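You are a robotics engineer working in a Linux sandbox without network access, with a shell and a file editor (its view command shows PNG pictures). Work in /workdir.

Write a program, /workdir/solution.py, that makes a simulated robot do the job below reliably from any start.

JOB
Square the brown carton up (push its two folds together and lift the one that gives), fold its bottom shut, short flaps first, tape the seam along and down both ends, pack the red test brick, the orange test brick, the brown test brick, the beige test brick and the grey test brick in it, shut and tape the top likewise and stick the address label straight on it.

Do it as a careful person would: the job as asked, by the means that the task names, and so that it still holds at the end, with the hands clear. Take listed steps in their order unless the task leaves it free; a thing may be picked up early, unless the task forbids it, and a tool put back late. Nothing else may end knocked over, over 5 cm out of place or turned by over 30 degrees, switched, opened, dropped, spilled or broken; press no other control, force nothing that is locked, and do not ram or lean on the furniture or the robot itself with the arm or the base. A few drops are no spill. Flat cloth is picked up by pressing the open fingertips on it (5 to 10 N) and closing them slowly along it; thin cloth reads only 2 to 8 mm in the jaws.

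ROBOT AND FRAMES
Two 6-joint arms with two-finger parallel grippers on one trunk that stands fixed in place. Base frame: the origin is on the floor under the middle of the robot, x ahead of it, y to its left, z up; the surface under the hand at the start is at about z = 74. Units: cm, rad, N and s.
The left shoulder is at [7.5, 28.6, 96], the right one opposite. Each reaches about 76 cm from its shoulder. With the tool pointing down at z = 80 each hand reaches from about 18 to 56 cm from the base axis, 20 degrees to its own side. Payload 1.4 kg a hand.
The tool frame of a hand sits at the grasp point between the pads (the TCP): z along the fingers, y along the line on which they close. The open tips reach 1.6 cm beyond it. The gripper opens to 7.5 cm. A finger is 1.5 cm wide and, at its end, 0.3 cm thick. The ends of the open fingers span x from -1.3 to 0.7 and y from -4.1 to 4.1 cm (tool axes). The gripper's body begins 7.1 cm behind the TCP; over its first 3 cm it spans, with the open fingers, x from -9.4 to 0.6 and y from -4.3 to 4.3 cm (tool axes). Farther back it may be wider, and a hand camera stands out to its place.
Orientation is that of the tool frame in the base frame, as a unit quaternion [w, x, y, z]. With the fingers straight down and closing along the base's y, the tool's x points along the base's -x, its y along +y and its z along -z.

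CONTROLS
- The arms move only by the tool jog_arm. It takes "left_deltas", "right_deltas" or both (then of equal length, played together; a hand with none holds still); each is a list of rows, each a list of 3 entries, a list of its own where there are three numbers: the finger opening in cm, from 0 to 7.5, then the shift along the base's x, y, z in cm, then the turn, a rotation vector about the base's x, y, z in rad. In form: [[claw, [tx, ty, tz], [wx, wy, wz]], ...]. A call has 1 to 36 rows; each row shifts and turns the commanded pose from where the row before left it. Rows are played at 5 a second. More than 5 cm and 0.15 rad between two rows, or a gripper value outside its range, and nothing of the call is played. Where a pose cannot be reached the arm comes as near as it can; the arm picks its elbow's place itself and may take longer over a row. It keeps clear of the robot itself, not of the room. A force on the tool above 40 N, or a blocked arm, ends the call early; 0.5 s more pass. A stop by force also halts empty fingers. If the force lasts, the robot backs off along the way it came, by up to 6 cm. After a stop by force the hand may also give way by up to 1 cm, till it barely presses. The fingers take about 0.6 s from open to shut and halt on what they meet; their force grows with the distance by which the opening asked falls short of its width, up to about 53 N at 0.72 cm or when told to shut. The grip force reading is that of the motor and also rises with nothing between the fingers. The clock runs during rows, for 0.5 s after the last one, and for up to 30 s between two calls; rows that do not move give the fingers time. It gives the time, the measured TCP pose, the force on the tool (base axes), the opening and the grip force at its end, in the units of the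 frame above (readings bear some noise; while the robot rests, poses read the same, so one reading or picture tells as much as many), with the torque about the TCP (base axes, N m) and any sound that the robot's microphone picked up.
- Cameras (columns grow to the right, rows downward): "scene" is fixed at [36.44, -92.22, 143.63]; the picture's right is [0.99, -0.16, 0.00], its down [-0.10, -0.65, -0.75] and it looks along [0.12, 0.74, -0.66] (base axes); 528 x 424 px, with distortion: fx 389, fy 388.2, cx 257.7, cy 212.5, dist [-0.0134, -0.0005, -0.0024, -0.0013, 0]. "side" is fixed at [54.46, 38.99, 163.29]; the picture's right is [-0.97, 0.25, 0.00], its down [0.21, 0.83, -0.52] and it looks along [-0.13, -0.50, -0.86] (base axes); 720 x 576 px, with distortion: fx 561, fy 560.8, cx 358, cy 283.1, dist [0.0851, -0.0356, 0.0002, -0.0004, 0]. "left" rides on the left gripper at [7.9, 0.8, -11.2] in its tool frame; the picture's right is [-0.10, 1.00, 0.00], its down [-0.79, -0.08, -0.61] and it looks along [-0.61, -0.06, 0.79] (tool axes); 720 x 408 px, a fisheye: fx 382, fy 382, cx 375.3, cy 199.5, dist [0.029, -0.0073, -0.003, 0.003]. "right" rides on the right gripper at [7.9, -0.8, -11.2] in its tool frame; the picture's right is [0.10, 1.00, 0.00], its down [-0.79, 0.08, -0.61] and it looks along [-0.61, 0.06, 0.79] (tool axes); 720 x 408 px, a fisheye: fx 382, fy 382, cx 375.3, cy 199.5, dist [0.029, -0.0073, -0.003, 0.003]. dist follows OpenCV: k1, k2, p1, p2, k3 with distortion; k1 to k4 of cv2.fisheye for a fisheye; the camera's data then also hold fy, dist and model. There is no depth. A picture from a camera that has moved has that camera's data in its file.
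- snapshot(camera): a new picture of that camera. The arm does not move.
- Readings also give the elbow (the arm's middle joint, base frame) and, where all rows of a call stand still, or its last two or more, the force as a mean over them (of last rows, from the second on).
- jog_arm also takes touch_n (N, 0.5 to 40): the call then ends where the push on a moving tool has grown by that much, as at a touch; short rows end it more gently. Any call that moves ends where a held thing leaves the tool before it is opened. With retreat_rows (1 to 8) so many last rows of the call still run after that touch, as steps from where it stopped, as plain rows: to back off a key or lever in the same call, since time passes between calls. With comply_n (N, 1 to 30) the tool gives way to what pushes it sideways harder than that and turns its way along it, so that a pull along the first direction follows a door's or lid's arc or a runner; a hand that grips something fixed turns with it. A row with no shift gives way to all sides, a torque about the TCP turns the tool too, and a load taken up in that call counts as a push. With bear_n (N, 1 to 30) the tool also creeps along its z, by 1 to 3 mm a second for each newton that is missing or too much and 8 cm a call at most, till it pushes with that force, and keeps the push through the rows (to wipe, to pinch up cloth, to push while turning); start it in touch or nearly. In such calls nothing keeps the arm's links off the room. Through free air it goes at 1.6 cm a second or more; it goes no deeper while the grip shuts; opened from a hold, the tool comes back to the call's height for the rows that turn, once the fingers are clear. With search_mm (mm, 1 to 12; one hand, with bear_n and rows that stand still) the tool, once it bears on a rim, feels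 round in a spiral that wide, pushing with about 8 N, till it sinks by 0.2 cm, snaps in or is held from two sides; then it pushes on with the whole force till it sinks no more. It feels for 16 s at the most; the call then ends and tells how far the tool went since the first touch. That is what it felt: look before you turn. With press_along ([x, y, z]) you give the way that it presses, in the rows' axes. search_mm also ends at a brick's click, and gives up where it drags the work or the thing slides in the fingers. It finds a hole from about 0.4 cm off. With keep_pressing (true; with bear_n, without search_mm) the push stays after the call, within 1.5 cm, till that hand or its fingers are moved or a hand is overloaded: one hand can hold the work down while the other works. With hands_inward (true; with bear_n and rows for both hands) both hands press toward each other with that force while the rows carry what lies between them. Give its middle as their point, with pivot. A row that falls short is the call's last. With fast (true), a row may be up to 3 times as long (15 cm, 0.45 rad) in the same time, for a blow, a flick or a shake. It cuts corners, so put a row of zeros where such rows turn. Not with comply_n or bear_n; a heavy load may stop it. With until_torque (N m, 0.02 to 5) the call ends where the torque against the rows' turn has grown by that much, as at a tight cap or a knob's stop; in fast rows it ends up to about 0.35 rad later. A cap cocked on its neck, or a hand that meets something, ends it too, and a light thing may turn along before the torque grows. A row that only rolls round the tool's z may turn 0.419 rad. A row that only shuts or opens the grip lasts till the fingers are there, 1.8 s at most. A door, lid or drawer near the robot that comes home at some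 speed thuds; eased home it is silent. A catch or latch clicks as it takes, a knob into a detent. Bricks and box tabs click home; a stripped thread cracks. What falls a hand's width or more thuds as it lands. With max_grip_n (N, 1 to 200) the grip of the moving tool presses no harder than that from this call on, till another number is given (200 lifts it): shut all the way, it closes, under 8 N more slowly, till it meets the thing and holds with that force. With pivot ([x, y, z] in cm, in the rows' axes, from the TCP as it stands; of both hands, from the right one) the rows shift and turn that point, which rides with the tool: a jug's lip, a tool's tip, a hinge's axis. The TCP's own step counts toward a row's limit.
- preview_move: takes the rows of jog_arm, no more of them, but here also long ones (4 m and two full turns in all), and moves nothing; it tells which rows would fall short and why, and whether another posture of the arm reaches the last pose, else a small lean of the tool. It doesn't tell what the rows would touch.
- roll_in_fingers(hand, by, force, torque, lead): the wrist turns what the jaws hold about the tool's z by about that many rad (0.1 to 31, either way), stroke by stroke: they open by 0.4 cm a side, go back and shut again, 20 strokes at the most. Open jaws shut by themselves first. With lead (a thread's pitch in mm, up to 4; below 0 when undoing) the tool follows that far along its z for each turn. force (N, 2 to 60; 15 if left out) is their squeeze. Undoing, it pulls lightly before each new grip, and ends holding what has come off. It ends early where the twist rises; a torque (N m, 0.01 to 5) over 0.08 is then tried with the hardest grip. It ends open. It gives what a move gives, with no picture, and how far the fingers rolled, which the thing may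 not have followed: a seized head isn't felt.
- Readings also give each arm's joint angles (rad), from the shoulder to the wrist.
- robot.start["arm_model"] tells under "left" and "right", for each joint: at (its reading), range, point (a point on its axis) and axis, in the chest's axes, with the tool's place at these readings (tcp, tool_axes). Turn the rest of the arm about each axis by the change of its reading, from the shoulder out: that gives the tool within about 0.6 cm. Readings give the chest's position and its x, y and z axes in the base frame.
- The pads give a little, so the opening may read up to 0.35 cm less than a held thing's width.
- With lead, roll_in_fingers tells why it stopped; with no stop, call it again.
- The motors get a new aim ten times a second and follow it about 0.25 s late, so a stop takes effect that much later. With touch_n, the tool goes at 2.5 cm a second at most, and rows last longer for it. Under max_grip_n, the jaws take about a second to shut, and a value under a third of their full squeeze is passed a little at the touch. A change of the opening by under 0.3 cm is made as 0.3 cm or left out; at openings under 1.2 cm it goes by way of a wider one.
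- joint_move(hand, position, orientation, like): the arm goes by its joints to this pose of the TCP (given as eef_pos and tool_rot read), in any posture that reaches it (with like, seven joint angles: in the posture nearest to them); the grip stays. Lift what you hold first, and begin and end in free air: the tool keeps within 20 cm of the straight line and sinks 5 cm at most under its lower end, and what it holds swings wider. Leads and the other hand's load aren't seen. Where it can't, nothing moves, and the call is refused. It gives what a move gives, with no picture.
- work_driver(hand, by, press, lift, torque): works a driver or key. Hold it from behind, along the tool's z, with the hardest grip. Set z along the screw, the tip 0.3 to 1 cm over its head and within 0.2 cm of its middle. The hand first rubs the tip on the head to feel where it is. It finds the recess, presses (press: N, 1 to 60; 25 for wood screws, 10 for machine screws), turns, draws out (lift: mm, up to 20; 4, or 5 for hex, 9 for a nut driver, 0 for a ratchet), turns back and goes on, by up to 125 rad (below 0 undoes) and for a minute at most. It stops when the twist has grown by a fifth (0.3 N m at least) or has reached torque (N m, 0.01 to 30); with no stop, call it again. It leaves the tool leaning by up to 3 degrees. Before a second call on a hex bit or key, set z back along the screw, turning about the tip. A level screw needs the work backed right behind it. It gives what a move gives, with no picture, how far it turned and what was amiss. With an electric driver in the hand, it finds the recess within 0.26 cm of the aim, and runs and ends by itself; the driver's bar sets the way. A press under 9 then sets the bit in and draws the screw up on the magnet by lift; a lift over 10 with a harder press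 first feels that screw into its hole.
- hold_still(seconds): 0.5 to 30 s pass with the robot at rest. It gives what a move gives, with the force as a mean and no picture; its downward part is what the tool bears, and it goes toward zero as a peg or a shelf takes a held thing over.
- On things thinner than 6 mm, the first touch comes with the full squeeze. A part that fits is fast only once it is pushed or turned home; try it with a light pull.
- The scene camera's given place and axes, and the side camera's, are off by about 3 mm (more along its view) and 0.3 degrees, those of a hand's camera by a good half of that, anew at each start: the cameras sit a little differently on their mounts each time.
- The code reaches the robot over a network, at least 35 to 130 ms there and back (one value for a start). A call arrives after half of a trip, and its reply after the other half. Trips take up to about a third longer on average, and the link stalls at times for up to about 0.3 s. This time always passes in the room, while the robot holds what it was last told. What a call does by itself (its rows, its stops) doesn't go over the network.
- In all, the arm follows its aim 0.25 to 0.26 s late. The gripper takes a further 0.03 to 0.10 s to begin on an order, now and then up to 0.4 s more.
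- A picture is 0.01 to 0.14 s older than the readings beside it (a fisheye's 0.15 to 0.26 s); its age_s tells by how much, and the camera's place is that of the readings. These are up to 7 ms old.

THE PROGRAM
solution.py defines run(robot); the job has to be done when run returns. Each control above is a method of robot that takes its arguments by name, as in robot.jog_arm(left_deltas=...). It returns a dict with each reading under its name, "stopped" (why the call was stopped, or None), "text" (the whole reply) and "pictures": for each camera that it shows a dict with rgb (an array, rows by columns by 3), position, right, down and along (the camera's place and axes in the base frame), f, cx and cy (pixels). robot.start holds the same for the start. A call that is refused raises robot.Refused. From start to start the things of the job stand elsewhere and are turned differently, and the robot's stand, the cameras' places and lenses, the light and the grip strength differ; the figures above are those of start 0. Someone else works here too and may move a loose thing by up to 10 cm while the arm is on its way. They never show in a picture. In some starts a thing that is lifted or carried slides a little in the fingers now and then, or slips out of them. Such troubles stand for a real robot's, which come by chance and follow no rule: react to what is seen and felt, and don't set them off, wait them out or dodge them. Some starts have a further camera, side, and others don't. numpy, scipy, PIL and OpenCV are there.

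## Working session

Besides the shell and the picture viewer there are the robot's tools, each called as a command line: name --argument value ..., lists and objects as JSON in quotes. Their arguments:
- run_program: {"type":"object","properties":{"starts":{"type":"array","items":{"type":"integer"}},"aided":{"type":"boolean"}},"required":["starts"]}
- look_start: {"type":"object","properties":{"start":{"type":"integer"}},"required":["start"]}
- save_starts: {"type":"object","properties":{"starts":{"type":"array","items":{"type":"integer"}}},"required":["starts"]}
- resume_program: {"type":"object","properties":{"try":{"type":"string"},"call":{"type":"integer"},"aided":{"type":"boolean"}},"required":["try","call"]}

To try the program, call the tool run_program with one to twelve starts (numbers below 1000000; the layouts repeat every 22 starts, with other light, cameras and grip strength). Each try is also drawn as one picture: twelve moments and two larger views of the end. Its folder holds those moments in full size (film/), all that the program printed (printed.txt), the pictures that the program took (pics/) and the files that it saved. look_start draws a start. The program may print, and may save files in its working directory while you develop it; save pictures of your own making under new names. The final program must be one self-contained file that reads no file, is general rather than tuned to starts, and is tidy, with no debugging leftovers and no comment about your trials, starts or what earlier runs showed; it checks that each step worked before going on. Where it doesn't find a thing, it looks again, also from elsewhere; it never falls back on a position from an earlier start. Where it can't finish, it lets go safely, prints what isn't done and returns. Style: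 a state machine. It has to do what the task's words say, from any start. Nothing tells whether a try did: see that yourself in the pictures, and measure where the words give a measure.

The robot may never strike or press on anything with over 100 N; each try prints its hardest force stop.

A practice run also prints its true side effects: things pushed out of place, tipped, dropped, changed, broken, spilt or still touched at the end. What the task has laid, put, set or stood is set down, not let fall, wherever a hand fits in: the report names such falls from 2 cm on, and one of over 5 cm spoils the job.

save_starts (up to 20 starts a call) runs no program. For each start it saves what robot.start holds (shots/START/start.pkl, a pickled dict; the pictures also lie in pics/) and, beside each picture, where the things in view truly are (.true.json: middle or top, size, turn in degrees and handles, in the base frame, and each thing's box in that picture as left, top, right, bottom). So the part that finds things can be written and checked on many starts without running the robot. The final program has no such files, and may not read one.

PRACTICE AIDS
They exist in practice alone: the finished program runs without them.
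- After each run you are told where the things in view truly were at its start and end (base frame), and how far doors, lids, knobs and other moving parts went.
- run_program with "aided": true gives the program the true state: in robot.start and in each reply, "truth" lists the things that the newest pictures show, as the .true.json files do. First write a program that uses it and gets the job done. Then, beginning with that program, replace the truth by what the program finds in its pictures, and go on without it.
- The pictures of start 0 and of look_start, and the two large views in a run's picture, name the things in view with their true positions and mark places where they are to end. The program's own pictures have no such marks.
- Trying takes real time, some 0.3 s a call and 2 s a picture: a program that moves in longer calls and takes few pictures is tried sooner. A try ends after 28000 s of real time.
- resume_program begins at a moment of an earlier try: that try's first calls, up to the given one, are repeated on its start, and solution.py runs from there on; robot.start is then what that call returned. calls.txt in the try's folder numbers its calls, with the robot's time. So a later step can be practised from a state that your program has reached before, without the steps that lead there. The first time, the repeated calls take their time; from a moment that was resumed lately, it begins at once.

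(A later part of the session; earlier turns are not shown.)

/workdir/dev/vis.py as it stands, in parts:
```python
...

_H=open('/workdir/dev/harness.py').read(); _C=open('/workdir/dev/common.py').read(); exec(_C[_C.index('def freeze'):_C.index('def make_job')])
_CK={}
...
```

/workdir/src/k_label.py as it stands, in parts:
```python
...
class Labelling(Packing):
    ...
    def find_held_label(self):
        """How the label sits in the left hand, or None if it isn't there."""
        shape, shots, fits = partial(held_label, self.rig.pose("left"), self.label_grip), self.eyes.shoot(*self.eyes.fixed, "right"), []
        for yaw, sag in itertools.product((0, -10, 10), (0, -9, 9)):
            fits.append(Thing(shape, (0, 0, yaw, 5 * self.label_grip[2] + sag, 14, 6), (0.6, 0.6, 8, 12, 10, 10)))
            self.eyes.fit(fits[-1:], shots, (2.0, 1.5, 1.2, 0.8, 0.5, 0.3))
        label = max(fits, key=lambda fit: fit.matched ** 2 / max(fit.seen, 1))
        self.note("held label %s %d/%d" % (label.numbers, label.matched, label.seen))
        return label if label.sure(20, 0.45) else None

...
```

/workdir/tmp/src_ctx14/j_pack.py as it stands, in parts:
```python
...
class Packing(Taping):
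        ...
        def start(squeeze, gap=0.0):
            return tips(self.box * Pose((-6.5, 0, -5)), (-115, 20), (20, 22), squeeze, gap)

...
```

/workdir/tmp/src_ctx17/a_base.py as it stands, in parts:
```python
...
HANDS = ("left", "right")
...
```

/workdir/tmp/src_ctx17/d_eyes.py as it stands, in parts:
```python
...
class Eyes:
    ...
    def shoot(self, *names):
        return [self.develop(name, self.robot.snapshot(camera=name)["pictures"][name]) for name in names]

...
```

```bash
cd /workdir && cat src/d_eyes.py
```

```text
class Fitted:
    """Counts the outline points that the latest fit had in view, and those that lay on an edge."""

    seen = matched = 0

    def sure(self, count, share=0.55):
        return self.matched >= count and self.matched >= share * self.seen


class Thing(Fitted):
    """Something in the pictures: shape(numbers) lists its prisms with their poses, and x, y and yaw come first."""

    def __init__(self, shape, numbers, spread=(), hinges=()):
        self.shape, self.numbers = shape, np.array(numbers, float)
        self.hinges = hinges  # which of the numbers are angles of folds, to be found anywhere between open and shut
        self.spread = np.r_[np.tile((10, 10, 30), len(numbers) > len(spread)), spread]
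        self.expected = self.numbers.copy()

    def parts(self):
        return self.shape(self.numbers)


class Shot(Fitted):
    """A picture in terms of brightness and colour ratios, with the camera that took it and what the arms hide."""

    def __init__(self, name, picture, rig):
        self.name, self.picture = name, picture
        self.given = Pose(picture["position"], np.column_stack([picture[k] for k in ("right", "down", "along")]))
        self.joints = {h: rig.joints(h) for h in HANDS}
        self.widths = {h: rig.width(h) for h in HANDS}
        self.wobble = np.zeros(6)
        logs = np.log(cv2.GaussianBlur(np.float32(picture["rgb"]), (0, 0), 0.7) + 8)
        self.features = np.dstack([logs.mean(2), logs[..., 0] - logs[..., 1], logs[..., 1] - logs[..., 2]])
        self.pose = self.free = None
        self.maps = {}

    def place(self, error, wobble):
        """Where the camera truly was, given its calibration and this picture's own small error."""
        pose = self.given
        if self.name in HANDS:
            arm, joints = Arm(self.name, error[6:]), self.joints[self.name]
            pose = arm.chain(joints + arm.offsets)[0] * NOMINAL[self.name].chain(joints)[0].inv() * pose
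        return pose * nudge(error[:6] + wobble)

    def project(self, points):
        local = (np.asarray(points, np.float32) - np.float32(self.pose.p)) @ np.float32(self.pose.R)
        x, y, z = np.moveaxis(local, -1, 0)
        lens = self.picture
        k = [float(v) for v in lens.get("dist", np.zeros(5))]
        if lens.get("model") == "fisheye":
            r = np.hypot(x, y) + 1e-9
            t = np.minimum(np.arctan2(r, z), 1.5)
            s = t * t
            gain = t * (1 + s * (k[0] + s * (k[1] + s * (k[2] + s * k[3])))) / r
            x, y = x * gain, y * gain
        else:
            z = np.maximum(z, 0.9 * np.hypot(x, y) + 1e-6)
            x, y = x / z, y / z
            s = x * x + y * y
            gain = 1 + s * (k[0] + s * (k[1] + s * k[4]))
            x, y = (x * gain + 2 * k[2] * x * y + k[3] * (s + 2 * x * x), y * gain + k[2] * (s + 2 * y * y) + 2 * k[3] * x * y)
        return np.float32(np.stack([lens["f"] * x + lens["cx"], lens.get("fy", lens["f"]) * y + lens["cy"]], -1) - 0.5)

    def scale(self, points):
        """Pixels per cm at these points."""
        return self.picture["f"] / np.linalg.norm(np.asarray(points) - self.pose.p, axis=-1)

    @staticmethod
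    def sample(image, pixels):
        """The image at a grid of pixels; zero outside it."""
        return cv2.remap(image, np.float32(pixels), None, cv2.INTER_LINEAR)

    def mask_arms(self):
        free = np.ones(self.features.shape[:2], np.float32)
        for hand, arm in ARMS.items():
            balls = arm_balls(hand, arm.chain(self.joints[hand] + arm.offsets)[0], self.widths[hand])
            own = hand == self.name
            balls = balls[self.pose.inv()(balls[:, :3])[:, 2] > (2 if own else 0)]
            radii = (balls[:, 3] + (0.35 if own else 1.0)) * self.scale(balls[:, :3])
            for (u, v), radius in zip(self.project(balls[:, :3]), radii):
                cv2.circle(free, (int(u), int(v)), int(radius), 0, -1)
        free[:2], free[-2:], free[:, :2], free[:, -2:] = 0, 0, 0, 0
        self.free = free

    def table_colour(self):
        spots = self.project(np.dstack([*np.mgrid[34:70:1.5, -70:40:1.5], np.full((24, 74), TABLE)]))
        values = self.sample(self.features, spots)[self.sample(self.free, spots) > 0.99]
        warmth = values[:, 1] + values[:, 2]
        return np.median(values[warmth < np.quantile(warmth, 0.35)], 0)

    def like(self, colour):
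        if colour not in self.maps:
            self.maps[colour] = np.float32(likeness(self.features, colour))
        return self.maps[colour]

    def outline(self, parts, others=()):
        """For each prism, the points in view at which its colour ends: its index, points in its frame, ways out."""
        eye = self.pose.p
        found = [prism.contour(pose.inv()(eye)) for pose, prism in parts]
        owner = np.concatenate([np.full(len(points), i) for i, (points, _) in enumerate(found)])
        local = np.vstack([points for points, _ in found])
        points = np.vstack([pose(points) for (pose, _), (points, _) in zip(parts, found)])
        out = np.vstack([out @ pose.R.T for (pose, _), (_, out) in zip(parts, found)])
        colours = np.array([prism.colour for _, prism in parts])[owner]
        near = 1 - 0.4 / np.linalg.norm(points - eye, axis=1)
        keep = np.ones(len(points), bool)
        for i, (pose, prism) in enumerate([*parts, *others]):
            back = pose.inv()
            beside = prism.hit(back(eye), back(points + 0.25 * out))
            keep &= np.where((colours == prism.colour) & (i < len(parts)), np.isinf(beside), beside > near) | (owner == i)
            keep &= (prism.hit(back(eye), back(points)) > near) | (owner == i) | (colours == "hole")
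        return owner[keep], local[keep], points[keep], out[keep]

    def edges(self, parts, others, reach):
        """Looks across the outline, within reach cm, for the step from each prism's colour to another.

        Gives the points (prism's index, own frame), the normals in the picture, the offsets found and their weights."""
        owner, local, points, out = self.outline(parts, others)
        pixels = self.project(points)
        normals = self.project(points + 0.2 * out) - pixels
        normals /= np.maximum(np.linalg.norm(normals, axis=1), 1e-6)[:, None]
        keep = self.sample(self.free, pixels[None])[0] > 0.99 if len(pixels) else np.zeros(0, bool)
        owner, local, points, pixels, normals = (a[keep] for a in (owner, local, points, pixels, normals))
        if not len(owner):
            return None
        span = np.maximum(reach * self.scale(points), 2.0)
        steps = np.arange(-math.ceil(span.max()) - 3, math.ceil(span.max()) + 3.1, 0.5)
        lines = pixels[:, None] + steps[:, None] * normals[:, None]
        profile, free = self.sample(self.features, lines), self.sample(self.free, lines) > 0.99
        like = np.zeros(free.shape)
        for i in np.unique(owner):
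            like[owner == i] = likeness(profile[owner == i], parts[i][1].colour)
        change = np.linalg.norm((profile[:, 7:-3] - profile[:, 3:-7]) * (0.5, 1, 1), axis=2)
        inside, outside = np.maximum(like[:, :-10], like[:, 2:-8]), like[:, 10:]
        quality = np.sqrt(np.minimum(change, 1) * inside * (1 - 0.85 * outside)) * free[:, :-10] * free[:, 10:]
        peaks = change >= np.maximum(np.roll(change, 1, 1), np.roll(change, -1, 1))
        best = (quality * peaks * np.exp(-0.5 * (steps[5:-5] / span[:, None]) ** 2))[:, 1:-1].argmax(1) + 1
        rows = np.arange(len(best))
        before, at, after = (change[rows, best + k] for k in (-1, 0, 1))
        offsets = steps[5:-5][best] + np.clip(0.25 * (before - after) / (before - 2 * at + after - 1e-6), -0.5, 0.5)
        return owner, local, normals, offsets, np.clip((quality[rows, best] - 0.12) / 0.15, 0, 1)

    def probes(self, parts, depth, others=()):
        """Pairs of points just within and just outside the outline, by colour."""
        owner, _, points, out = self.outline(parts, others)
        colours = np.array([prism.colour for _, prism in parts])[owner]
        depths = np.where(colours == "hole", 0.6, depth)[:, None]
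        return {c: ((points - depths * out)[colours == c], (points + depths * out)[colours == c]) for c in set(colours)}

    def agreement(self, probes, shifts):
        """How well the probes match the picture, for each of many shifts of them."""
        total = np.zeros(len(shifts))
        for colour, pair in probes.items():
            inner, outer = (self.project(np.float32(p[::2]) + np.float32(shifts)[:, None]) for p in pair)
            free = self.sample(self.free, inner) * self.sample(self.free, outer)
            total += (free * (self.sample(self.like(colour), inner) - self.sample(self.like(colour), outer) - 0.2)).sum(1)
        return total


class Eyes:
    """Takes pictures, finds things in them, and calibrates the cameras and the arms' joints against each other."""

    FIXED = vec(0.25, 0.25, 0.4, 0.25, 0.25, 0.25)  # how far off a camera may sit, in cm and degrees
    RIDING = np.r_[0.15, 0.15, 0.2, 0.15, 0.15, 0.15, 0.6, 0.6, 0.6, 4, 2.5, 2.5, 0.6, 0.6, 0.6]  # then the arm's own errors
    WOBBLE = vec(0.15, 0.15, 0.15, 0.25, 0.25, 0.25)

    def __init__(self, robot, rig):
        self.robot, self.rig = robot, rig
        self.fixed = [name for name in robot.start["pictures"] if name not in HANDS]
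        self.errors = {name: np.zeros(15 if name in HANDS else 6) for name in (*self.fixed, *HANDS)}
        self.tints = {}

    def shoot(self, *names):
        return [self.develop(name, self.robot.snapshot(camera=name)["pictures"][name]) for name in names]

    def develop(self, name, picture):
        shot = Shot(name, picture, self.rig)
        shot.pose = shot.place(self.errors[name], shot.wobble)
        shot.mask_arms()
        if name not in self.tints:
            self.tints[name] = shot.table_colour()
        shot.features -= self.tints[name]
        return shot

    def search(self, thing, shots, reach, spin, step=1.0, others=()):
        """Moves a thing to where its outline matches best on a grid of places and turns. Gives the score."""
        along = np.arange(-reach, reach + 1e-6, step)
        shifts = np.array([(x, y, 0) for x in along for y in along])
        size = np.ptp(np.vstack([pose(prism.corners) for pose, prism in thing.parts()]), axis=0).max()
        best = (-np.inf,)
        for yaw in np.linspace(-spin, spin, 2 * math.ceil(math.radians(spin) * size / 2 / step / 1.3) + 1):
            numbers = thing.numbers.copy()
            numbers[2] += yaw
            parts = thing.shape(numbers)
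            scores = sum(shot.agreement(shot.probes(parts, 0.3 + step / 2, others), shifts) for shot in shots)
            numbers[:2] += shifts[scores.argmax(), :2]
            if scores.max() > best[0]:
                best = (scores.max(), numbers)
        thing.numbers = best[1]
        return best[0]

    def unfold(self, thing, shots, others=()):
        """Turns each of a thing's folds to the angle at which its outline matches best."""
        shifts = np.array([(x, y, 0) for x in (-0.7, 0, 0.7) for y in (-0.7, 0, 0.7)])

        def score(index, angle):
            parts = thing.shape(np.where(np.arange(len(thing.numbers)) == index, angle, thing.numbers))
            total = sum(shot.agreement(shot.probes(parts, 0.8, others), shifts) for shot in shots).max()
            return total - min(abs(angle - thing.expected[index]) / 5, 4)

        for index in thing.hinges:
            thing.numbers[index] = thing.expected[index] = max((thing.numbers[index], *range(2, 99, 6)), key=partial(score, index))

    def fit(self, things, shots, reaches=(1.2, 0.8, 0.5, 0.3, 0.3), calibrate=(), loose=1.0, others=(), moving=True):
        """Adjusts things, each picture's own error and the cameras named till the outlines lie on the edges seen."""
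        blocks = [(t.numbers, t.expected, t.spread if moving else t.spread * 1e-4) for t in things]
        blocks += [(s.wobble, 0, self.WOBBLE * (loose if s.name in HANDS else 0.3)) for s in shots]
        blocks += [(self.errors[name], 0, self.RIDING if name in HANDS else self.FIXED) for name in calibrate]
        ends = np.cumsum([len(block[0]) for block in blocks])
        slots = [slice(end - len(block[0]), end) for end, block in zip(ends, blocks)]
        for reach in reaches:
            shapes = [[t.shape(t.numbers + d) for d in 0.05 * np.eye(len(t.numbers) + 1, len(t.numbers), -1)] for t in things]
            rows, offsets, weights, sigmas, whose = [], [], [], [], []
            for j, shot in enumerate(shots):
                error = self.errors[shot.name]
                shot.pose = shot.place(error, shot.wobble)
                cameras = [(slots[len(things) + j], [shot.pose * nudge(d) for d in 0.05 * np.eye(6)])]
                if shot.name in calibrate:
                    cameras += [(slots[len(things) + len(shots) + calibrate.index(shot.name)],
                                 [shot.place(error + d, shot.wobble) for d in 0.05 * np.eye(len(error))])]
                for i, variants in enumerate(shapes):
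                    rest = [part for k, v in enumerate(shapes) if k != i for part in v[0]]
                    found = shot.edges(variants[0], [*rest, *others], reach)
                    if found is None:
                        continue
                    owner, local, normals, offset, weight = found
                    points, *moved = (np.einsum("nij,nj->ni", np.array([pose.R for pose, _ in parts])[owner], local)
                                      + np.array([pose.p for pose, _ in parts])[owner] for parts in variants)
                    pixels = shot.project(points)
                    slope = np.stack([((shot.project(points + 0.1 * d) - pixels) * normals).sum(1) / 0.1 for d in np.eye(3)], 1)
                    row = np.zeros((len(points), ends[-1]))
                    for slot, places in [(slots[i], moved)] + [(s, [(shot.pose * p.inv())(points) for p in poses]) for s, poses in cameras]:
                        row[:, slot] = np.stack([((place - points) * slope).sum(1) / 0.05 for place in places], 1)
                    rows.append(row)
                    offsets.append(offset)
                    weights.append(weight)
                    sigmas.append(np.hypot(0.6, 0.1 * shot.scale(points)))
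                    whose.append(np.full((len(points), 2), (i, j)))
            for item in (*things, *shots):
                item.seen = item.matched = 0
            if not rows:
                return
            rows, (offsets, weights, sigmas, whose) = np.vstack(rows), map(np.concatenate, (offsets, weights, sigmas, whose))
            prior = 1 / np.concatenate([block[2] for block in blocks]) ** 2
            pull = np.concatenate([block[1] - block[0] for block in blocks])
            step = np.zeros(ends[-1])
            for slack in (1 + 3 * reach, 1 + 2 * reach, 1 + reach, 1.3):
                w = weights / sigmas ** 2 / (1 + ((offsets - rows @ step) / sigmas / slack) ** 2) ** 2
                step = np.linalg.solve(rows.T @ (rows * w[:, None]) + np.diag(prior), rows.T @ (w * offsets) + prior * pull)
            for (values, _, _), slot in zip(blocks, slots):
                values += step[slot]
            good = (weights > 0.3) & (np.abs(offsets - rows @ step) < 2.2 * sigmas)
            for column, items in zip(whose.T, (things, shots)):
                for i, item in enumerate(items):
                    item.seen, item.matched = int((column == i).sum()), int(good[column == i].sum())
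        for shot in shots:
            shot.pose = shot.place(self.errors[shot.name], shot.wobble)

    def spots(self, colour, shots, region, height, size, count):
        """The likeliest places of a patch of colour, about size cm wide, at a height over a region of the table."""
        grid = np.mgrid[region[0]:region[1]:0.5, region[2]:region[3]:0.5]
        points = np.dstack([*grid, np.full(grid.shape[1:], height)])
        free = [shot.sample(shot.free, shot.project(points)) for shot in shots]
        votes = sum(f * shot.sample(shot.like(colour), shot.project(points)) for f, shot in zip(free, shots)) / (sum(free) + 0.3)
        votes = cv2.GaussianBlur(votes, (0, 0), size * 0.7) - 0.6 * cv2.GaussianBlur(votes, (0, 0), size * 2.5)
        peaks = np.argwhere((votes == cv2.dilate(votes, np.ones((7, 7)))) & (votes > 0.06))
        return [points[i, j, :2] for i, j in sorted(peaks, key=lambda p: -votes[p[0], p[1]])[:count]]

    def best(self, candidates, shots, reach, spin, step=1.0, others=(), unfold=True):
        """Of several guesses at a thing, the one that the pictures bear out best, fitted to them."""
        if not candidates:
            return None
        thing = max(candidates, key=lambda t: self.search(t, shots, reach, spin, step, others))
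        if thing.hinges and unfold:
            self.unfold(thing, shots, others)
            self.search(thing, shots, 1.5, 3, 0.75, others)
        thing.expected[:3] = thing.numbers[:3]
        self.fit([thing], shots, others=others)
        return thing

    def refind(self, thing, shots, count, others=(), wide=12, unfold=True):
        """Fits a thing to new pictures, near where it was or else farther off. Tells whether it was found."""
        before, fits = thing.numbers.copy(), []
        for reach, spin, step in ((1.5, 6, 0.75), (wide, 5 * wide, 1.0)):
            thing.numbers, thing.expected = before.copy(), before.copy()
            self.best([thing], shots, reach, spin, step, others, unfold)
            if thing.sure(count, 0.75):
                return True
            if thing.sure(count):
                fits.append((thing.matched, thing.numbers))
        thing.numbers = max(fits, key=lambda fit: fit[0])[1] if fits else before
        return bool(fits)

    def align(self, shot, things):
        """Finds where a hand's camera, not yet calibrated, stood towards things whose places are known."""
        parts = [part for thing in things for part in thing.parts()]
        along = np.arange(-6, 6.1, 0.75)
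        shifts = np.array([(x, y, 0) for x in along for y in along])
        start, best = shot.place(self.errors[shot.name], np.zeros(6)), (-np.inf,)
        centre = np.r_[(start.p + start.R[:, 2] * 25)[:2], TABLE]
        for angle, rise in itertools.product((-5, 0, 5), (-2, 0, 2)):
            shot.pose = start.turned(turn(Z, angle), centre).shifted(rise * Z)
            scores = shot.agreement(shot.probes(parts, 0.8), shifts)
            if scores.max() > best[0]:
                best = (scores.max(), shot.pose.shifted(-shifts[scores.argmax()]))
        change = start.inv() * best[1]
        shot.wobble = np.r_[change.p, np.degrees(rotvec(change.R))]
        self.fit(things, [shot], (2.0, 1.5, 1.2, 0.8), loose=25, moving=False)

    def calibrate(self, things, shots):
        """Works out the errors of the cameras and arms from pictures of things that the fixed cameras have found."""
        for shot in shots:
            if shot.name in HANDS:
                self.align(shot, things)
        self.fit(things, shots, (1.0, 0.6, 0.4), loose=25)
        good = [shot for shot in shots if shot.name not in HANDS or shot.sure(60, 0.6)]
        self.fit(things, good, (0.5, 0.5), calibrate=tuple(self.errors))
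        for shot in shots:
            shot.wobble[:] = 0
        self.fit(things, shots, (1.0, 0.6, 0.4, 0.3), calibrate=tuple(self.errors))
        for hand in HANDS:
            self.rig.calibrate(hand, self.errors[hand][6:])
        for shot in shots:
            shot.mask_arms()
        return all(sum(shot.name == hand and shot.sure(60, 0.65) for shot in shots) >= 3 for hand in HANDS)
```

```bash
cd /workdir && python3 - <<'E'
import re
p='src/d_eyes.py'; s=open(p).read()
s=s.replace('''        self.fixed = [name for name in robot.start["pictures"] if name not in HANDS]
        self.errors = {name: np.zeros(15 if name in HANDS else 6) for name in (*self.fixed, *HANDS)}
''','''        self.errors = {"scene": np.zeros(6), **{hand: np.zeros(15) for hand in HANDS}}
''');open(p,'w').write(s)
p='src/k_label.py'; s=open(p).read()
s=s.replace('self.eyes.shoot(*self.eyes.fixed, "right")','self.eyes.shoot("scene", "right")');open(p,'w').write(s)
p='dev/harness.py'; s=open(p).read(); open(p,'w').write(s)
E
grep -n "fixed" dev/*.py | head; dev/x < <(sed 's/fails=6/fails=10/' tmp/full.py); (for i in $(seq 1 130); do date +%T; top -b -n 1 | head -16 | tail -10 | awk '{print $9,$10,$11,$12}' | tr '\n' ';'; echo; sleep 30; done > tmp/cpu.log 2>&1 &)
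```

```text
dev/common.py:44:        job.__dict__.update(packed={}, holding=False, seams=0); job.__dict__.update(thaw(spy.extra['job'])); job.__dict__.setdefault('work_place', job.label and job.find_work_place()); eyes.fixed, eyes.errors, eyes.tints = spy.extra['eyes']
dev/common.py:47:        Job.__init__(job, spy); job.rig = job.eyes.rig = rig; eyes = job.eyes; eyes.fixed = ['scene']; eyes.errors.pop('side', None); spy.extra['arms'] = {h: np.zeros(9) for h in HANDS}
dev/common.py:51:    def snap(): spy.extra['job'] = freeze({k: v for k, v in job.__dict__.items() if k not in ('robot', 'rig', 'eyes', 'note', 'look')}); spy.extra['eyes'] = (eyes.fixed, eyes.errors, eyes.tints)
dev/vis.py:101:    e=Eyes.__new__(Eyes); e.rig=rig; e.fixed,e.errors,e.tints=st['extra']['eyes']; j.eyes=e; j.note=lambda *a,**k: print('   note',a[0]); return j
built e76
```

run_program --starts '[264,265,272,280]' --aided true

```text
start 264: the program ran to its end; ended at 1384 s after 629 calls; force stops 0; side effects: none; picture: runs/077_start264/film.png
truly, at the start (base frame, cm): brown carton middle [46.6, -28.2, 74.2], turned -61.0 degrees; test brick middle [32.8, -7.7, 75.6], turned -122.0 degrees; brown carton inside top [42.7, -30.3, 82.8], turned -61.0 degrees; test brick middle [44.5, -3.2, 75.6], turned -171.0 degrees; test brick middle [46.0, 20.8, 75.6], turned 151.0 degrees; test brick middle [36.4, 11.6, 75.6], turned -100.0 degrees; test brick middle [45.9, 7.2, 75.6], turned -55.0 degrees; address label middle [58.7, -6.2, 81.5], turned -91.0 degrees; brown carton left bottom flap middle [37.0, -29.4, 74.9], turned to 0.0 degrees (shut 90.0, open 0.0); brown carton front bottom flap middle [38.3, -32.7, 74.2], turned to 0.0 degrees (shut 90.0, open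 0.0); brown carton left wall middle [44.9, -25.1, 74.9], turned to 2.0 degrees (shut 90.0, open 0.0); brown carton left top flap middle [52.8, -20.8, 74.9], turned to 0.0 degrees (shut 90.0, open 0.0); brown carton front top flap middle [54.8, -23.7, 74.2], turned to 0.0 degrees (shut 90.0, open 0.0); brown carton back bottom flap middle [46.5, -47.6, 75.2], turned to 0.0 degrees (shut 90.0, open 0.0); brown carton back wall middle [54.7, -43.1, 75.2], turned to 178.0 degrees (shut 90.0, open 0.0); brown carton right bottom flap middle [48.5, -50.5, 74.5], turned to -0.0 degrees (shut 90.0, open 0.0)
truly, at the end (base frame, cm): brown carton middle [52.9, -19.7, 79.2], turned -57.0 degrees; test brick middle [54.1, -25.8, 76.3], turned 123.0 degrees; brown carton inside top [45.6, -24.4, 74.8], turned -57.0 degrees; test brick middle [50.0, -28.7, 76.3], turned 119.0 degrees; test brick middle [45.4, -31.3, 76.3], turned 123.0 degrees; test brick middle [46.9, -18.3, 76.3], turned -61.0 degrees; test brick middle [41.4, -22.1, 76.3], turned -59.0 degrees; address label middle [49.5, -22.8, 84.5], turned -147.0 degrees; brown carton back top flap middle [42.1, -27.1, 84.3], turned to 89.9 degrees (shut 90.0, open 0.0); brown carton back wall middle [38.5, -29.4, 79.2], turned to 91.2 degrees (shut 90.0, open 0.0); brown carton right top flap middle [49.9, -31.2, 83.9], turned to 89.9 degrees (shut 90.0, open 0.0); brown carton right wall middle [52.3, -34.8, 79.2], turned to 88.8 degrees (shut 90.0, open 0.0); brown carton front top flap middle [49.3, -22.1, 84.3], turned to 90.2 degrees (shut 90.0, open 0.0); brown carton left top flap middle [41.5, -17.9, 83.9], turned to 89.9 degrees (shut 90.0, open 0.0); brown carton back bottom flap middle [42.1, -27.1, 74.2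], turned to 90.0 degrees (shut 90.0, open 0.0); red tape gun middle [53.3, -67.6, 76.9], turned 29.0 degrees
truly, parts that move: brown carton left bottom flap turns from 90 (shut) to 0 (open) degrees: 0 at the start, 0 to 150.7 on the way, 89.7 at the end; brown carton front bottom flap turns from 90 (shut) to 0 (open) degrees: 0 at the start, -1.6 to 90.3 on the way, 90 at the end; brown carton left wall turns from 90 (shut) to 0 (open) degrees: 2 at the start, 2 to 101.1 on the way, 88.8 at the end; brown carton left top flap turns from 90 (shut) to 0 (open) degrees: 0 at the start, 0 to 133.3 on the way, 89.9 at the end; brown carton front top flap turns from 90 (shut) to 0 (open) degrees: 0 at the start, -15.9 to 90.3 on the way, 90.2 at the end; brown carton back bottom flap turns from 90 (shut) to 0 (open) degrees: 0 at the start, -9.8 to 90.3 on the way, 90 at the end; brown carton back wall turns from 90 (shut) to 0 (open) degrees: 178 at the start, 45 to 178 on the way, 91.2 at the end; brown carton right bottom flap turns from 90 (shut) to 0 (open) degrees: -0 at the start, -0 to 151.9 on the way, 89.7 at the end

start 265: the program ran to its end; ended at 1288 s after 603 calls; force stops 1, the hardest at 42 N; side effects: none; picture: runs/077_start265/film.png
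truly, at the start (base frame, cm): brown carton middle [52.0, -6.5, 74.2], turned -90.0 degrees; test brick middle [37.0, 13.1, 75.6], turned 171.0 degrees; brown carton inside top [47.5, -6.5, 82.8], turned -90.0 degrees; test brick middle [59.9, 32.8, 75.6], turned 168.0 degrees; test brick middle [44.4, 38.2, 75.6], turned 119.0 degrees; test brick middle [41.0, 29.0, 75.6], turned 2.0 degrees; test brick middle [52.0, 10.1, 75.6], turned -156.0 degrees; address label middle [63.5, 18.0, 81.5], turned -90.0 degrees; brown carton left bottom flap middle [43.0, -3.0, 74.9], turned to 0.0 degrees (shut 90.0, open 0.0); brown carton front bottom flap middle [42.6, -6.5, 74.2], turned to 0.0 degrees (shut 90.0, open 0.0); brown carton back bottom flap middle [42.6, -23.5, 75.2], turned to 0.0 degrees (shut 90.0, open 0.0); brown carton left wall middle [52.0, -3.0, 74.9], turned to 2.0 degrees (shut 90.0, open 0.0); brown carton right bottom flap middle [43.0, -27.0, 74.5], turned to -0.0 degrees (shut 90.0, open 0.0); brown carton back wall middle [52.0, -23.5, 75.2], turned to 178.0 degrees (shut 90.0, open 0.0); brown carton right wall middle [52.0, -27.0, 74.5], turned to 2.0 degrees (shut 90.0, open 0.0); brown carton left top flap middle [61.0, -3.0, 74.9], turned to 0.0 degrees (shut 90.0, open 0.0)
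truly, at the end (base frame, cm): brown carton middle [42.5, -27.3, 79.3], turned 2.0 degrees; test brick middle [49.2, -33.5, 76.3], turned -180.0 degrees; brown carton inside top [42.8, -35.9, 74.8], turned 2.0 degrees; test brick middle [48.7, -37.8, 76.3], turned -180.0 degrees; test brick middle [48.0, -42.1, 76.3], turned 2.0 degrees; test brick middle [38.5, -38.3, 76.3], turned -178.0 degrees; test brick middle [38.6, -42.5, 76.3], turned 2.0 degrees; address label middle [63.5, 18.0, 81.5], turned -90.0 degrees; brown carton left top flap middle [31.8, -36.4, 88.0], turned to 19.8 degrees (shut 90.0, open 0.0); brown carton right top flap middle [50.4, -35.5, 84.7], turned to 80.2 degrees (shut 90.0, open 0.0); brown carton left wall middle [30.3, -36.4, 79.3], turned to 92.1 degrees (shut 90.0, open 0.0); brown carton front top flap middle [42.5, -27.3, 88.6], turned to 0.2 degrees (shut 90.0, open 0.0); brown carton back top flap middle [42.5, -44.7, 88.6], turned to -1.3 degrees (shut 90.0, open 0.0); brown carton right wall middle [54.7, -35.5, 79.2], turned to 92.1 degrees (shut 90.0, open 0.0); brown carton left bottom flap middle [34.6, -36.4, 74.6], turned to 89.7 degrees (shut 90.0, open 0.0); brown carton back wall middle [42.5, -44.6, 79.2], turned to 87.9 degrees (shut 90.0, open 0.0)
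truly, parts that move: brown carton left bottom flap turns from 90 (shut) to 0 (open) degrees: 0 at the start, 0 to 151 on the way, 89.7 at the end; brown carton front bottom flap turns from 90 (shut) to 0 (open) degrees: 0 at the start, -3.6 to 90.5 on the way, 89.9 at the end; brown carton back bottom flap turns from 90 (shut) to 0 (open) degrees: 0 at the start, -7.9 to 90.4 on the way, 89.9 at the end; brown carton left wall turns from 90 (shut) to 0 (open) degrees: 2 at the start, 2 to 99.6 on the way, 92.1 at the end; brown carton right bottom flap turns from 90 (shut) to 0 (open) degrees: -0 at the start, -1.3 to 161.7 on the way, 89.7 at the end; brown carton back wall turns from 90 (shut) to 0 (open) degrees: 178 at the start, 45 to 178 on the way, 87.9 at the end; brown carton right wall turns from 90 (shut) to 0 (open) degrees: 2 at the start, 2 to 135 on the way, 92.1 at the end; brown carton left top flap turns from 90 (shut) to 0 (open) degrees: 0 at the start, 0 to 75.1 on the way, 19.8 at the end

start 272: the program ran to its end; ended at 1495 s after 664 calls; force stops 0; side effects: none; picture: runs/077_start272/film.png
truly, at the start (base frame, cm): brown carton middle [47.0, -11.5, 74.2], turned -90.0 degrees; test brick middle [36.8, 16.8, 75.6], turned -171.0 degrees; brown carton inside top [42.5, -11.5, 82.8], turned -90.0 degrees; test brick middle [40.6, 32.3, 75.6], turned 179.0 degrees; test brick middle [47.3, 10.5, 75.6], turned -96.0 degrees; test brick middle [37.6, 7.6, 75.6], turned -12.0 degrees; test brick middle [51.7, 30.6, 75.6], turned -74.0 degrees; address label middle [58.5, 13.0, 81.5], turned -90.0 degrees; brown carton left bottom flap middle [38.0, -8.0, 74.9], turned to 0.0 degrees (shut 90.0, open 0.0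); brown carton front bottom flap middle [37.6, -11.5, 74.2], turned to 0.0 degrees (shut 90.0, open 0.0); brown carton left wall middle [47.0, -8.0, 74.9], turned to 2.0 degrees (shut 90.0, open 0.0); brown carton back bottom flap middle [37.6, -28.5, 75.2], turned to 0.0 degrees (shut 90.0, open 0.0); brown carton right bottom flap middle [38.0, -32.0, 74.5], turned to -0.0 degrees (shut 90.0, open 0.0); brown carton back wall middle [47.0, -28.5, 75.2], turned to 178.0 degrees (shut 90.0, open 0.0); brown carton left top flap middle [56.0, -8.0, 74.9], turned to 0.0 degrees (shut 90.0, open 0.0); brown carton front top flap middle [56.4, -11.5, 74.2], turned to 0.0 degrees (shut 90.0, open 0.0)
truly, at the end (base frame, cm): brown carton middle [51.4, -21.5, 79.2], turned -59.0 degrees; test brick middle [52.1, -27.3, 76.3], turned 121.0 degrees; brown carton inside top [43.9, -25.9, 74.8], turned -59.0 degrees; test brick middle [43.4, -32.6, 76.3], turned 121.0 degrees; test brick middle [46.6, -19.7, 76.3], turned 118.0 degrees; test brick middle [40.2, -23.1, 76.3], turned 120.0 degrees; address label middle [47.1, -23.3, 84.5], turned -150.0 degrees; brown carton back top flap middle [40.3, -28.4, 84.3], turned to 89.6 degrees (shut 90.0, open 0.0); brown carton back wall middle [36.6, -30.6, 79.2], turned to 91.1 degrees (shut 90.0, open 0.0); brown carton right top flap middle [47.9, -32.8, 83.9], turned to 90.0 degrees (shut 90.0, open 0.0); red tape gun middle [48.7, -54.0, 76.9], turned 10.0 degrees; brown carton right wall middle [50.2, -36.5, 79.2], turned to 88.9 degrees (shut 90.0, open 0.0); label feeder middle [61.1, 13.0, 77.7], turned -90.0 degrees; brown carton front top flap middle [47.6, -23.7, 84.3], turned to 90.2 degrees (shut 90.0, open 0.0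); brown carton left top flap middle [40.0, -19.2, 83.9], turned to 90.0 degrees (shut 90.0, open 0.0); brown carton back bottom flap middle [40.3, -28.4, 74.2], turned to 90.0 degrees (shut 90.0, open 0.0)
truly, parts that move: brown carton left bottom flap turns from 90 (shut) to 0 (open) degrees: 0 at the start, 0 to 149.9 on the way, 89.7 at the end; brown carton front bottom flap turns from 90 (shut) to 0 (open) degrees: 0 at the start, -4.8 to 90.3 on the way, 90 at the end; brown carton left wall turns from 90 (shut) to 0 (open) degrees: 2 at the start, 2 to 105 on the way, 88.9 at the end; brown carton back bottom flap turns from 90 (shut) to 0 (open) degrees: 0 at the start, -8 to 90.3 on the way, 90 at the end; brown carton right bottom flap turns from 90 (shut) to 0 (open) degrees: -0 at the start, -1.9 to 149.4 on the way, 89.7 at the end; brown carton back wall turns from 90 (shut) to 0 (open) degrees: 178 at the start, 45 to 178 on the way, 91.1 at the end; brown carton left top flap turns from 90 (shut) to 0 (open) degrees: 0 at the start, -0.1 to 133.2 on the way, 90 at the end; brown carton front top flap turns from 90 (shut) to 0 (open) degrees: 0 at the start, -16 to 90.3 on the way, 90.2 at the end

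start 280: the program ran to its end; ended at 1411 s after 646 calls; force stops 2, the hardest at 47 N; side effects: carton back top is still touched; picture: runs/077_start280/film.png
truly, at the start (base frame, cm): brown carton middle [45.1, -23.4, 74.2], turned -77.0 degrees; test brick middle [37.1, 27.7, 75.6], turned -15.0 degrees; brown carton inside top [40.7, -24.4, 82.8], turned -77.0 degrees; test brick middle [40.3, 5.7, 75.6], turned -17.0 degrees; test brick middle [28.6, -3.7, 75.6], turned 31.0 degrees; test brick middle [34.7, 14.3, 75.6], turned -9.0 degrees; test brick middle [47.9, 17.0, 75.6], turned -171.0 degrees; address label middle [54.4, 1.0, 81.5], turned -111.0 degrees; brown carton left bottom flap middle [35.5, -22.0, 74.9], turned to 0.0 degrees (shut 90.0, open 0.0); brown carton left wall middle [44.3, -19.9, 74.9], turned to 2.0 degrees (shut 90.0, open 0.0); brown carton front bottom flap middle [36.0, -25.5, 74.2], turned to 0.0 degrees (shut 90.0, open 0.0); brown carton left top flap middle [53.0, -17.9, 74.9], turned to 0.0 degrees (shut 90.0, open 0.0); brown carton front top flap middle [54.2, -21.2, 74.2], turned to 0.0 degrees (shut 90.0, open 0.0); label feeder middle [56.8, 0.0, 77.7], turned -111.0 degrees; brown carton back bottom flap middle [39.9, -42.1, 75.2], turned to 0.0 degrees (shut 90.0, open 0.0); brown carton back wall middle [49.0, -39.9, 75.2], turned to 178.0 degrees (shut 90.0, open 0.0)
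truly, at the end (base frame, cm): brown carton middle [52.0, -21.7, 79.2], turned -53.0 degrees; test brick middle [46.4, -20.5, 76.3], turned -60.0 degrees; brown carton inside top [45.1, -26.9, 74.8], turned -53.0 degrees; test brick middle [53.5, -27.9, 76.3], turned -54.0 degrees; test brick middle [41.3, -25.0, 76.3], turned -57.0 degrees; test brick middle [49.9, -31.0, 76.3], turned -58.0 degrees; test brick middle [45.2, -34.0, 76.3], turned 126.0 degrees; address label middle [54.4, 1.0, 81.5], turned -111.0 degrees; brown carton left top flap middle [40.3, -20.6, 84.6], turned to 80.3 degrees (shut 90.0, open 0.0); brown carton back top flap middle [37.4, -32.8, 88.5], turned to -12.9 degrees (shut 90.0, open 0.0); brown carton front top flap middle [51.7, -21.9, 88.6], turned to 5.3 degrees (shut 90.0, open 0.0); brown carton left wall middle [37.7, -17.2, 79.2], turned to 89.8 degrees (shut 90.0, open 0.0); brown carton right top flap middle [49.8, -33.3, 84.6], turned to 80.3 degrees (shut 90.0, open 0.0); brown carton back wall middle [38.2, -32.2, 79.2], turned to 90.2 degrees (shut 90.0, open 0.0); brown carton left bottom flap middle [40.3, -20.6, 74.5], turned to 89.7 degrees (shut 90.0, open 0.0); brown carton back bottom flap middle [41.6, -29.6, 74.2], turned to 90.0 degrees (shut 90.0, open 0.0)
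truly, parts that move: brown carton left bottom flap turns from 90 (shut) to 0 (open) degrees: 0 at the start, 0 to 152.1 on the way, 89.7 at the end; brown carton left wall turns from 90 (shut) to 0 (open) degrees: 2 at the start, 2 to 135 on the way, 89.8 at the end; brown carton front bottom flap turns from 90 (shut) to 0 (open) degrees: 0 at the start, -2.8 to 90.4 on the way, 90 at the end; brown carton left top flap turns from 90 (shut) to 0 (open) degrees: 0 at the start, 0 to 133.3 on the way, 80.3 at the end; brown carton front top flap turns from 90 (shut) to 0 (open) degrees: 0 at the start, -15.2 to 20.6 on the way, 5.3 at the end; brown carton back bottom flap turns from 90 (shut) to 0 (open) degrees: 0 at the start, -14.8 to 90.3 on the way, 90 at the end; brown carton back wall turns from 90 (shut) to 0 (open) degrees: 178 at the start, 45 to 178 on the way, 90.2 at the end; brown carton right bottom flap turns from 90 (shut) to 0 (open) degrees: -0 at the start, -1.3 to 150.3 on the way, 89.7 at the end
```

```bash
cd /workdir && dev/st 077_start264 077_start265 077_start272 077_start280; sed -n '20,24p;60,64p' tmp/cpu.log
```

```text
--- 077_start264
survey#0 cpu 1;clear_gun#20 cpu 16;slide_carton#31 cpu 18;open_carton#39 cpu 19;square#53 cpu 19;stand_up#70 cpu 22;stage_gun#87 cpu 25;crease_flaps#98 cpu 25;short_flaps#113 cpu 26;long_flaps#142 cpu 29;shut_flaps#159 cpu 30;shut_flaps: carton has strayed from work place;shift_carton#165 cpu 32;shut_flaps#178 cpu 34;tape#196 cpu 38;stow_gun#244 cpu 41;check_tape#251 cpu 42;lay_over#261 cpu 44;stand_upright#274 cpu 45;pack#291 cpu 48;put_brick#297 cpu 48;pack#310 cpu 50;set_brick#317 cpu 51;pack#324 cpu 51;put_brick#331 cpu 51;pack#342 cpu 52;set_brick#349 cpu 53;pack#356 cpu 53;put_brick#363 cpu 53;pack#374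 cpu 54;set_brick#382 cpu 55;pack#389 cpu 55;put_brick#396 cpu 55;pack#407 cpu 57;set_brick#414 cpu 57;pack#421 cpu 57;put_brick#428 cpu 58;pack#439 cpu 59;short_flaps#439 cpu 59;long_flaps#461 cpu 62;shut_flaps#485 cpu 63;tape#502 cpu 67;stow_gun#548 cpu 70;check_tape#556 cpu 71;fetch_label#566 cpu 73;stick_label#578 cpu 75;rub_label#598 cpu 77;return_gun#616 cpu 80;END done #627;The carton is packed, taped and labelled.;== return_gun t1356 from #616 real 2432 cpu 80
--- 077_start265
survey#0 cpu 0;clear_gun#20 cpu 16;slide_carton#31 cpu 17;open_carton#39 cpu 18;square#54 cpu 18;stand_up#69 cpu 20;stage_gun#86 cpu 24;crease_flaps#86 cpu 24;short_flaps#102 cpu 25;long_flaps#125 cpu 28;shut_flaps#143 cpu 29;shut_flaps: carton has strayed from work place;shift_carton#149 cpu 31;shut_flaps#163 cpu 34;tape#181 cpu 37;stow_gun#232 cpu 40;check_tape#239 cpu 41;lay_over#249 cpu 43;stand_upright#263 cpu 44;pack#279 cpu 47;put_brick#287 cpu 48;pack#298 cpu 48;set_brick#305 cpu 49;pack#311 cpu 49;put_brick#318 cpu 49;pack#329 cpu 50;set_brick#337 cpu 50;pack#344 cpu 51;put_brick#351 cpu 53;pack#362 cpu 54;set_brick#370 cpu 54;pack#377 cpu 55;put_brick#386 cpu 55;pack#398 cpu 56;set_brick#405 cpu 56;pack#411 cpu 56;put_brick#420 cpu 57;pack#432 cpu 59;short_flaps#432 cpu 59;long_flaps#455 cpu 62;long_flaps: far flap does not give;seek_carton#473 cpu 63;long_flaps#479 cpu 65;long_flaps: carton has strayed from work place;shift_carton#486 cpu 66;long_flaps#500 cpu 69;long_flaps: far flap does not give;seek_carton#519 cpu 70;long_flaps#525 cpu 72;long_flaps: far flap does not give;seek_carton#542 cpu 74;long_flaps#548 cpu 76;shut_flaps#571 cpu 80;shut_flaps: left arm did not get through;shut_flaps#583 cpu 88;shut_flaps: left arm did not get through;shut_flaps#588 cpu 89;shut_flaps: left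 arm did not get through;shut_flaps#593 cpu 90;shut_flaps: left arm did not get through;shut_flaps#598 cpu 92;shut_flaps: left arm did not get through;END shut_flaps #603;Gave up at shut_flaps. Not done: shutting and taping top, sticking label on, putting tape gun back.;== shut_flaps t1282 from #598 real 2168 cpu 92
--- 077_start272
survey#0 cpu 1;clear_gun#20 cpu 16;slide_carton#32 cpu 17;open_carton#40 cpu 18;open_carton: carton did not open;open_carton#58 cpu 19;square#74 cpu 19;stand_up#89 cpu 21;stage_gun#106 cpu 24;crease_flaps#106 cpu 24;short_flaps#122 cpu 24;long_flaps#145 cpu 28;shut_flaps#163 cpu 28;shut_flaps: carton has strayed from work place;shift_carton#177 cpu 32;shut_flaps#190 cpu 35;tape#209 cpu 39;stow_gun#257 cpu 42;check_tape#264 cpu 43;lay_over#274 cpu 45;stand_upright#287 cpu 46;pack#304 cpu 49;put_brick#313 cpu 49;pack#324 cpu 50;set_brick#330 cpu 50;pack#337 cpu 50;put_brick#344 cpu 51;pack#355 cpu 51;set_brick#364 cpu 52;pack#371 cpu 53;put_brick#378 cpu 54;pack#389 cpu 55;put_brick#399 cpu 55;pack#412 cpu 57;set_brick#420 cpu 58;pack#427 cpu 58;put_brick#435 cpu 59;pack#447 cpu 61;short_flaps#447 cpu 61;long_flaps#469 cpu 64;shut_flaps#493 cpu 66;shut_flaps: carton has strayed from work place;shift_carton#499 cpu 67;shut_flaps#512 cpu 70;tape#530 cpu 74;stow_gun#581 cpu 78;check_tape#588 cpu 79;fetch_label#598 cpu 81;stick_label#611 cpu 83;rub_label#630 cpu 84;return_gun#648 cpu 87;END done #662;The carton is packed, taped and labelled.;== return_gun t1464 from #648 real 2523 cpu 87
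--- 077_start280
survey#0 cpu 0;clear_gun#20 cpu 16;slide_carton#32 cpu 17;open_carton#40 cpu 17;open_carton: carton did not open;open_carton#57 cpu 18;open_carton: carton did not open;open_carton#75 cpu 19;square#91 cpu 20;square: carton does not stay square;square#108 cpu 23;square: carton lies flat;open_carton#114 cpu 23;open_carton: hands were stopped at folds;open_carton#130 cpu 24;square#146 cpu 26;stand_up#163 cpu 28;stage_gun#180 cpu 31;crease_flaps#192 cpu 31;short_flaps#206 cpu 32;long_flaps#228 cpu 35;shut_flaps#245 cpu 36;tape#263 cpu 40;tape: taping was stopped;seek_carton#298 cpu 42;tape#314 cpu 45;shut_flaps#314 cpu 45;shut_flaps: carton has strayed from work place;shift_carton#321 cpu 47;shut_flaps#335 cpu 51;tape#355 cpu 54;stow_gun#406 cpu 57;check_tape#414 cpu 58;lay_over#424 cpu 61;stand_upright#437 cpu 61;pack#452 cpu 66;set_brick#459 cpu 68;pack#466 cpu 68;put_brick#473 cpu 69;pack#486 cpu 71;put_brick#493 cpu 71;pack#504 cpu 72;put_brick#511 cpu 72;pack#523 cpu 74;set_brick#530 cpu 74;pack#537 cpu 74;put_brick#544 cpu 75;pack#555 cpu 76;set_brick#562 cpu 76;pack#568 cpu 76;put_brick#575 cpu 76;pack#586 cpu 77;short_flaps#586 cpu 77;long_flaps#609 cpu 81;long_flaps: far flap does not give;seek_carton#628 cpu 83;seek_carton: right arm did not get through;seek_carton#637 cpu 86;seek_carton: right arm did not get through;END seek_carton #646;Gave up at seek_carton. Not done: shutting and taping top, sticking label on, putting tape gun back.;== seek_carton t1399 from #637 real 2272 cpu 86
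%CPU %MEM TIME+ COMMAND;5.0 8.0 0:17.53 python3.13;0.0 0.5 2:45.68 process_a+;0.0 0.0 0:00.01 kthreadd;0.0 0.0 0:00.00 pool_work+;0.0 0.0 0:00.00 kworker/R+;0.0 0.0 0:00.00 kworker/R+;0.0 0.0 0:00.00 kworker/R+;0.0 0.0 0:00.00 kworker/R+;0.0 0.0 0:00.00 kworker/R+;
13:59:11
%CPU %MEM TIME+ COMMAND;9.9 4.7 0:18.37 python3.13;4.9 0.4 6:22.79 python3.13;4.9 0.4 0:00.35 python3.13;0.0 0.5 2:45.81 process_a+;0.0 0.0 0:00.01 kthreadd;0.0 0.0 0:00.00 pool_work+;0.0 0.0 0:00.00 kworker/R+;0.0 0.0 0:00.00 kworker/R+;0.0 0.0 0:00.00 kworker/R+;
13:59:41
%CPU %MEM TIME+ COMMAND;4.9 0.4 0:00.43 python3.13;0.0 0.5 2:45.97 process_a+;0.0 0.0 0:00.01 kthreadd;0.0 0.0 0:00.00 pool_work+;0.0 0.0 0:00.00 kworker/R+;0.0 0.0 0:00.00 kworker/R+;0.0 0.0 0:00.00 kworker/R+;0.0 0.0 0:00.00 kworker/R+;0.0 0.0 0:00.00 kworker/R+;
%CPU %MEM TIME+ COMMAND;0.0 0.5 2:48.64 process_a+;0.0 0.0 0:00.01 kthreadd;0.0 0.0 0:00.00 pool_work+;0.0 0.0 0:00.00 kworker/R+;0.0 0.0 0:00.00 kworker/R+;0.0 0.0 0:00.00 kworker/R+;0.0 0.0 0:00.00 kworker/R+;0.0 0.0 0:00.00 kworker/R+;0.0 0.0 0:00.00 kworker/0+;
14:09:15
%CPU %MEM TIME+ COMMAND;4.9 0.0 1:24.67 kdamond.0;4.9 0.4 0:01.57 python3.13;4.9 8.0 0:35.54 python3.13;0.0 0.5 2:48.77 process_a+;0.0 0.0 0:00.01 kthreadd;0.0 0.0 0:00.00 pool_work+;0.0 0.0 0:00.00 kworker/R+;0.0 0.0 0:00.00 kworker/R+;0.0 0.0 0:00.00 kworker/R+;
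14:09:46
%CPU %MEM TIME+ COMMAND;0.0 0.5 2:48.90 process_a+;0.0 0.0 0:00.01 kthreadd;0.0 0.0 0:00.00 pool_work+;0.0 0.0 0:00.00 kworker/R+;0.0 0.0 0:00.00 kworker/R+;0.0 0.0 0:00.00 kworker/R+;0.0 0.0 0:00.00 kworker/R+;0.0 0.0 0:00.00 kworker/R+;0.0 0.0 0:00.00 kworker/0+;
```

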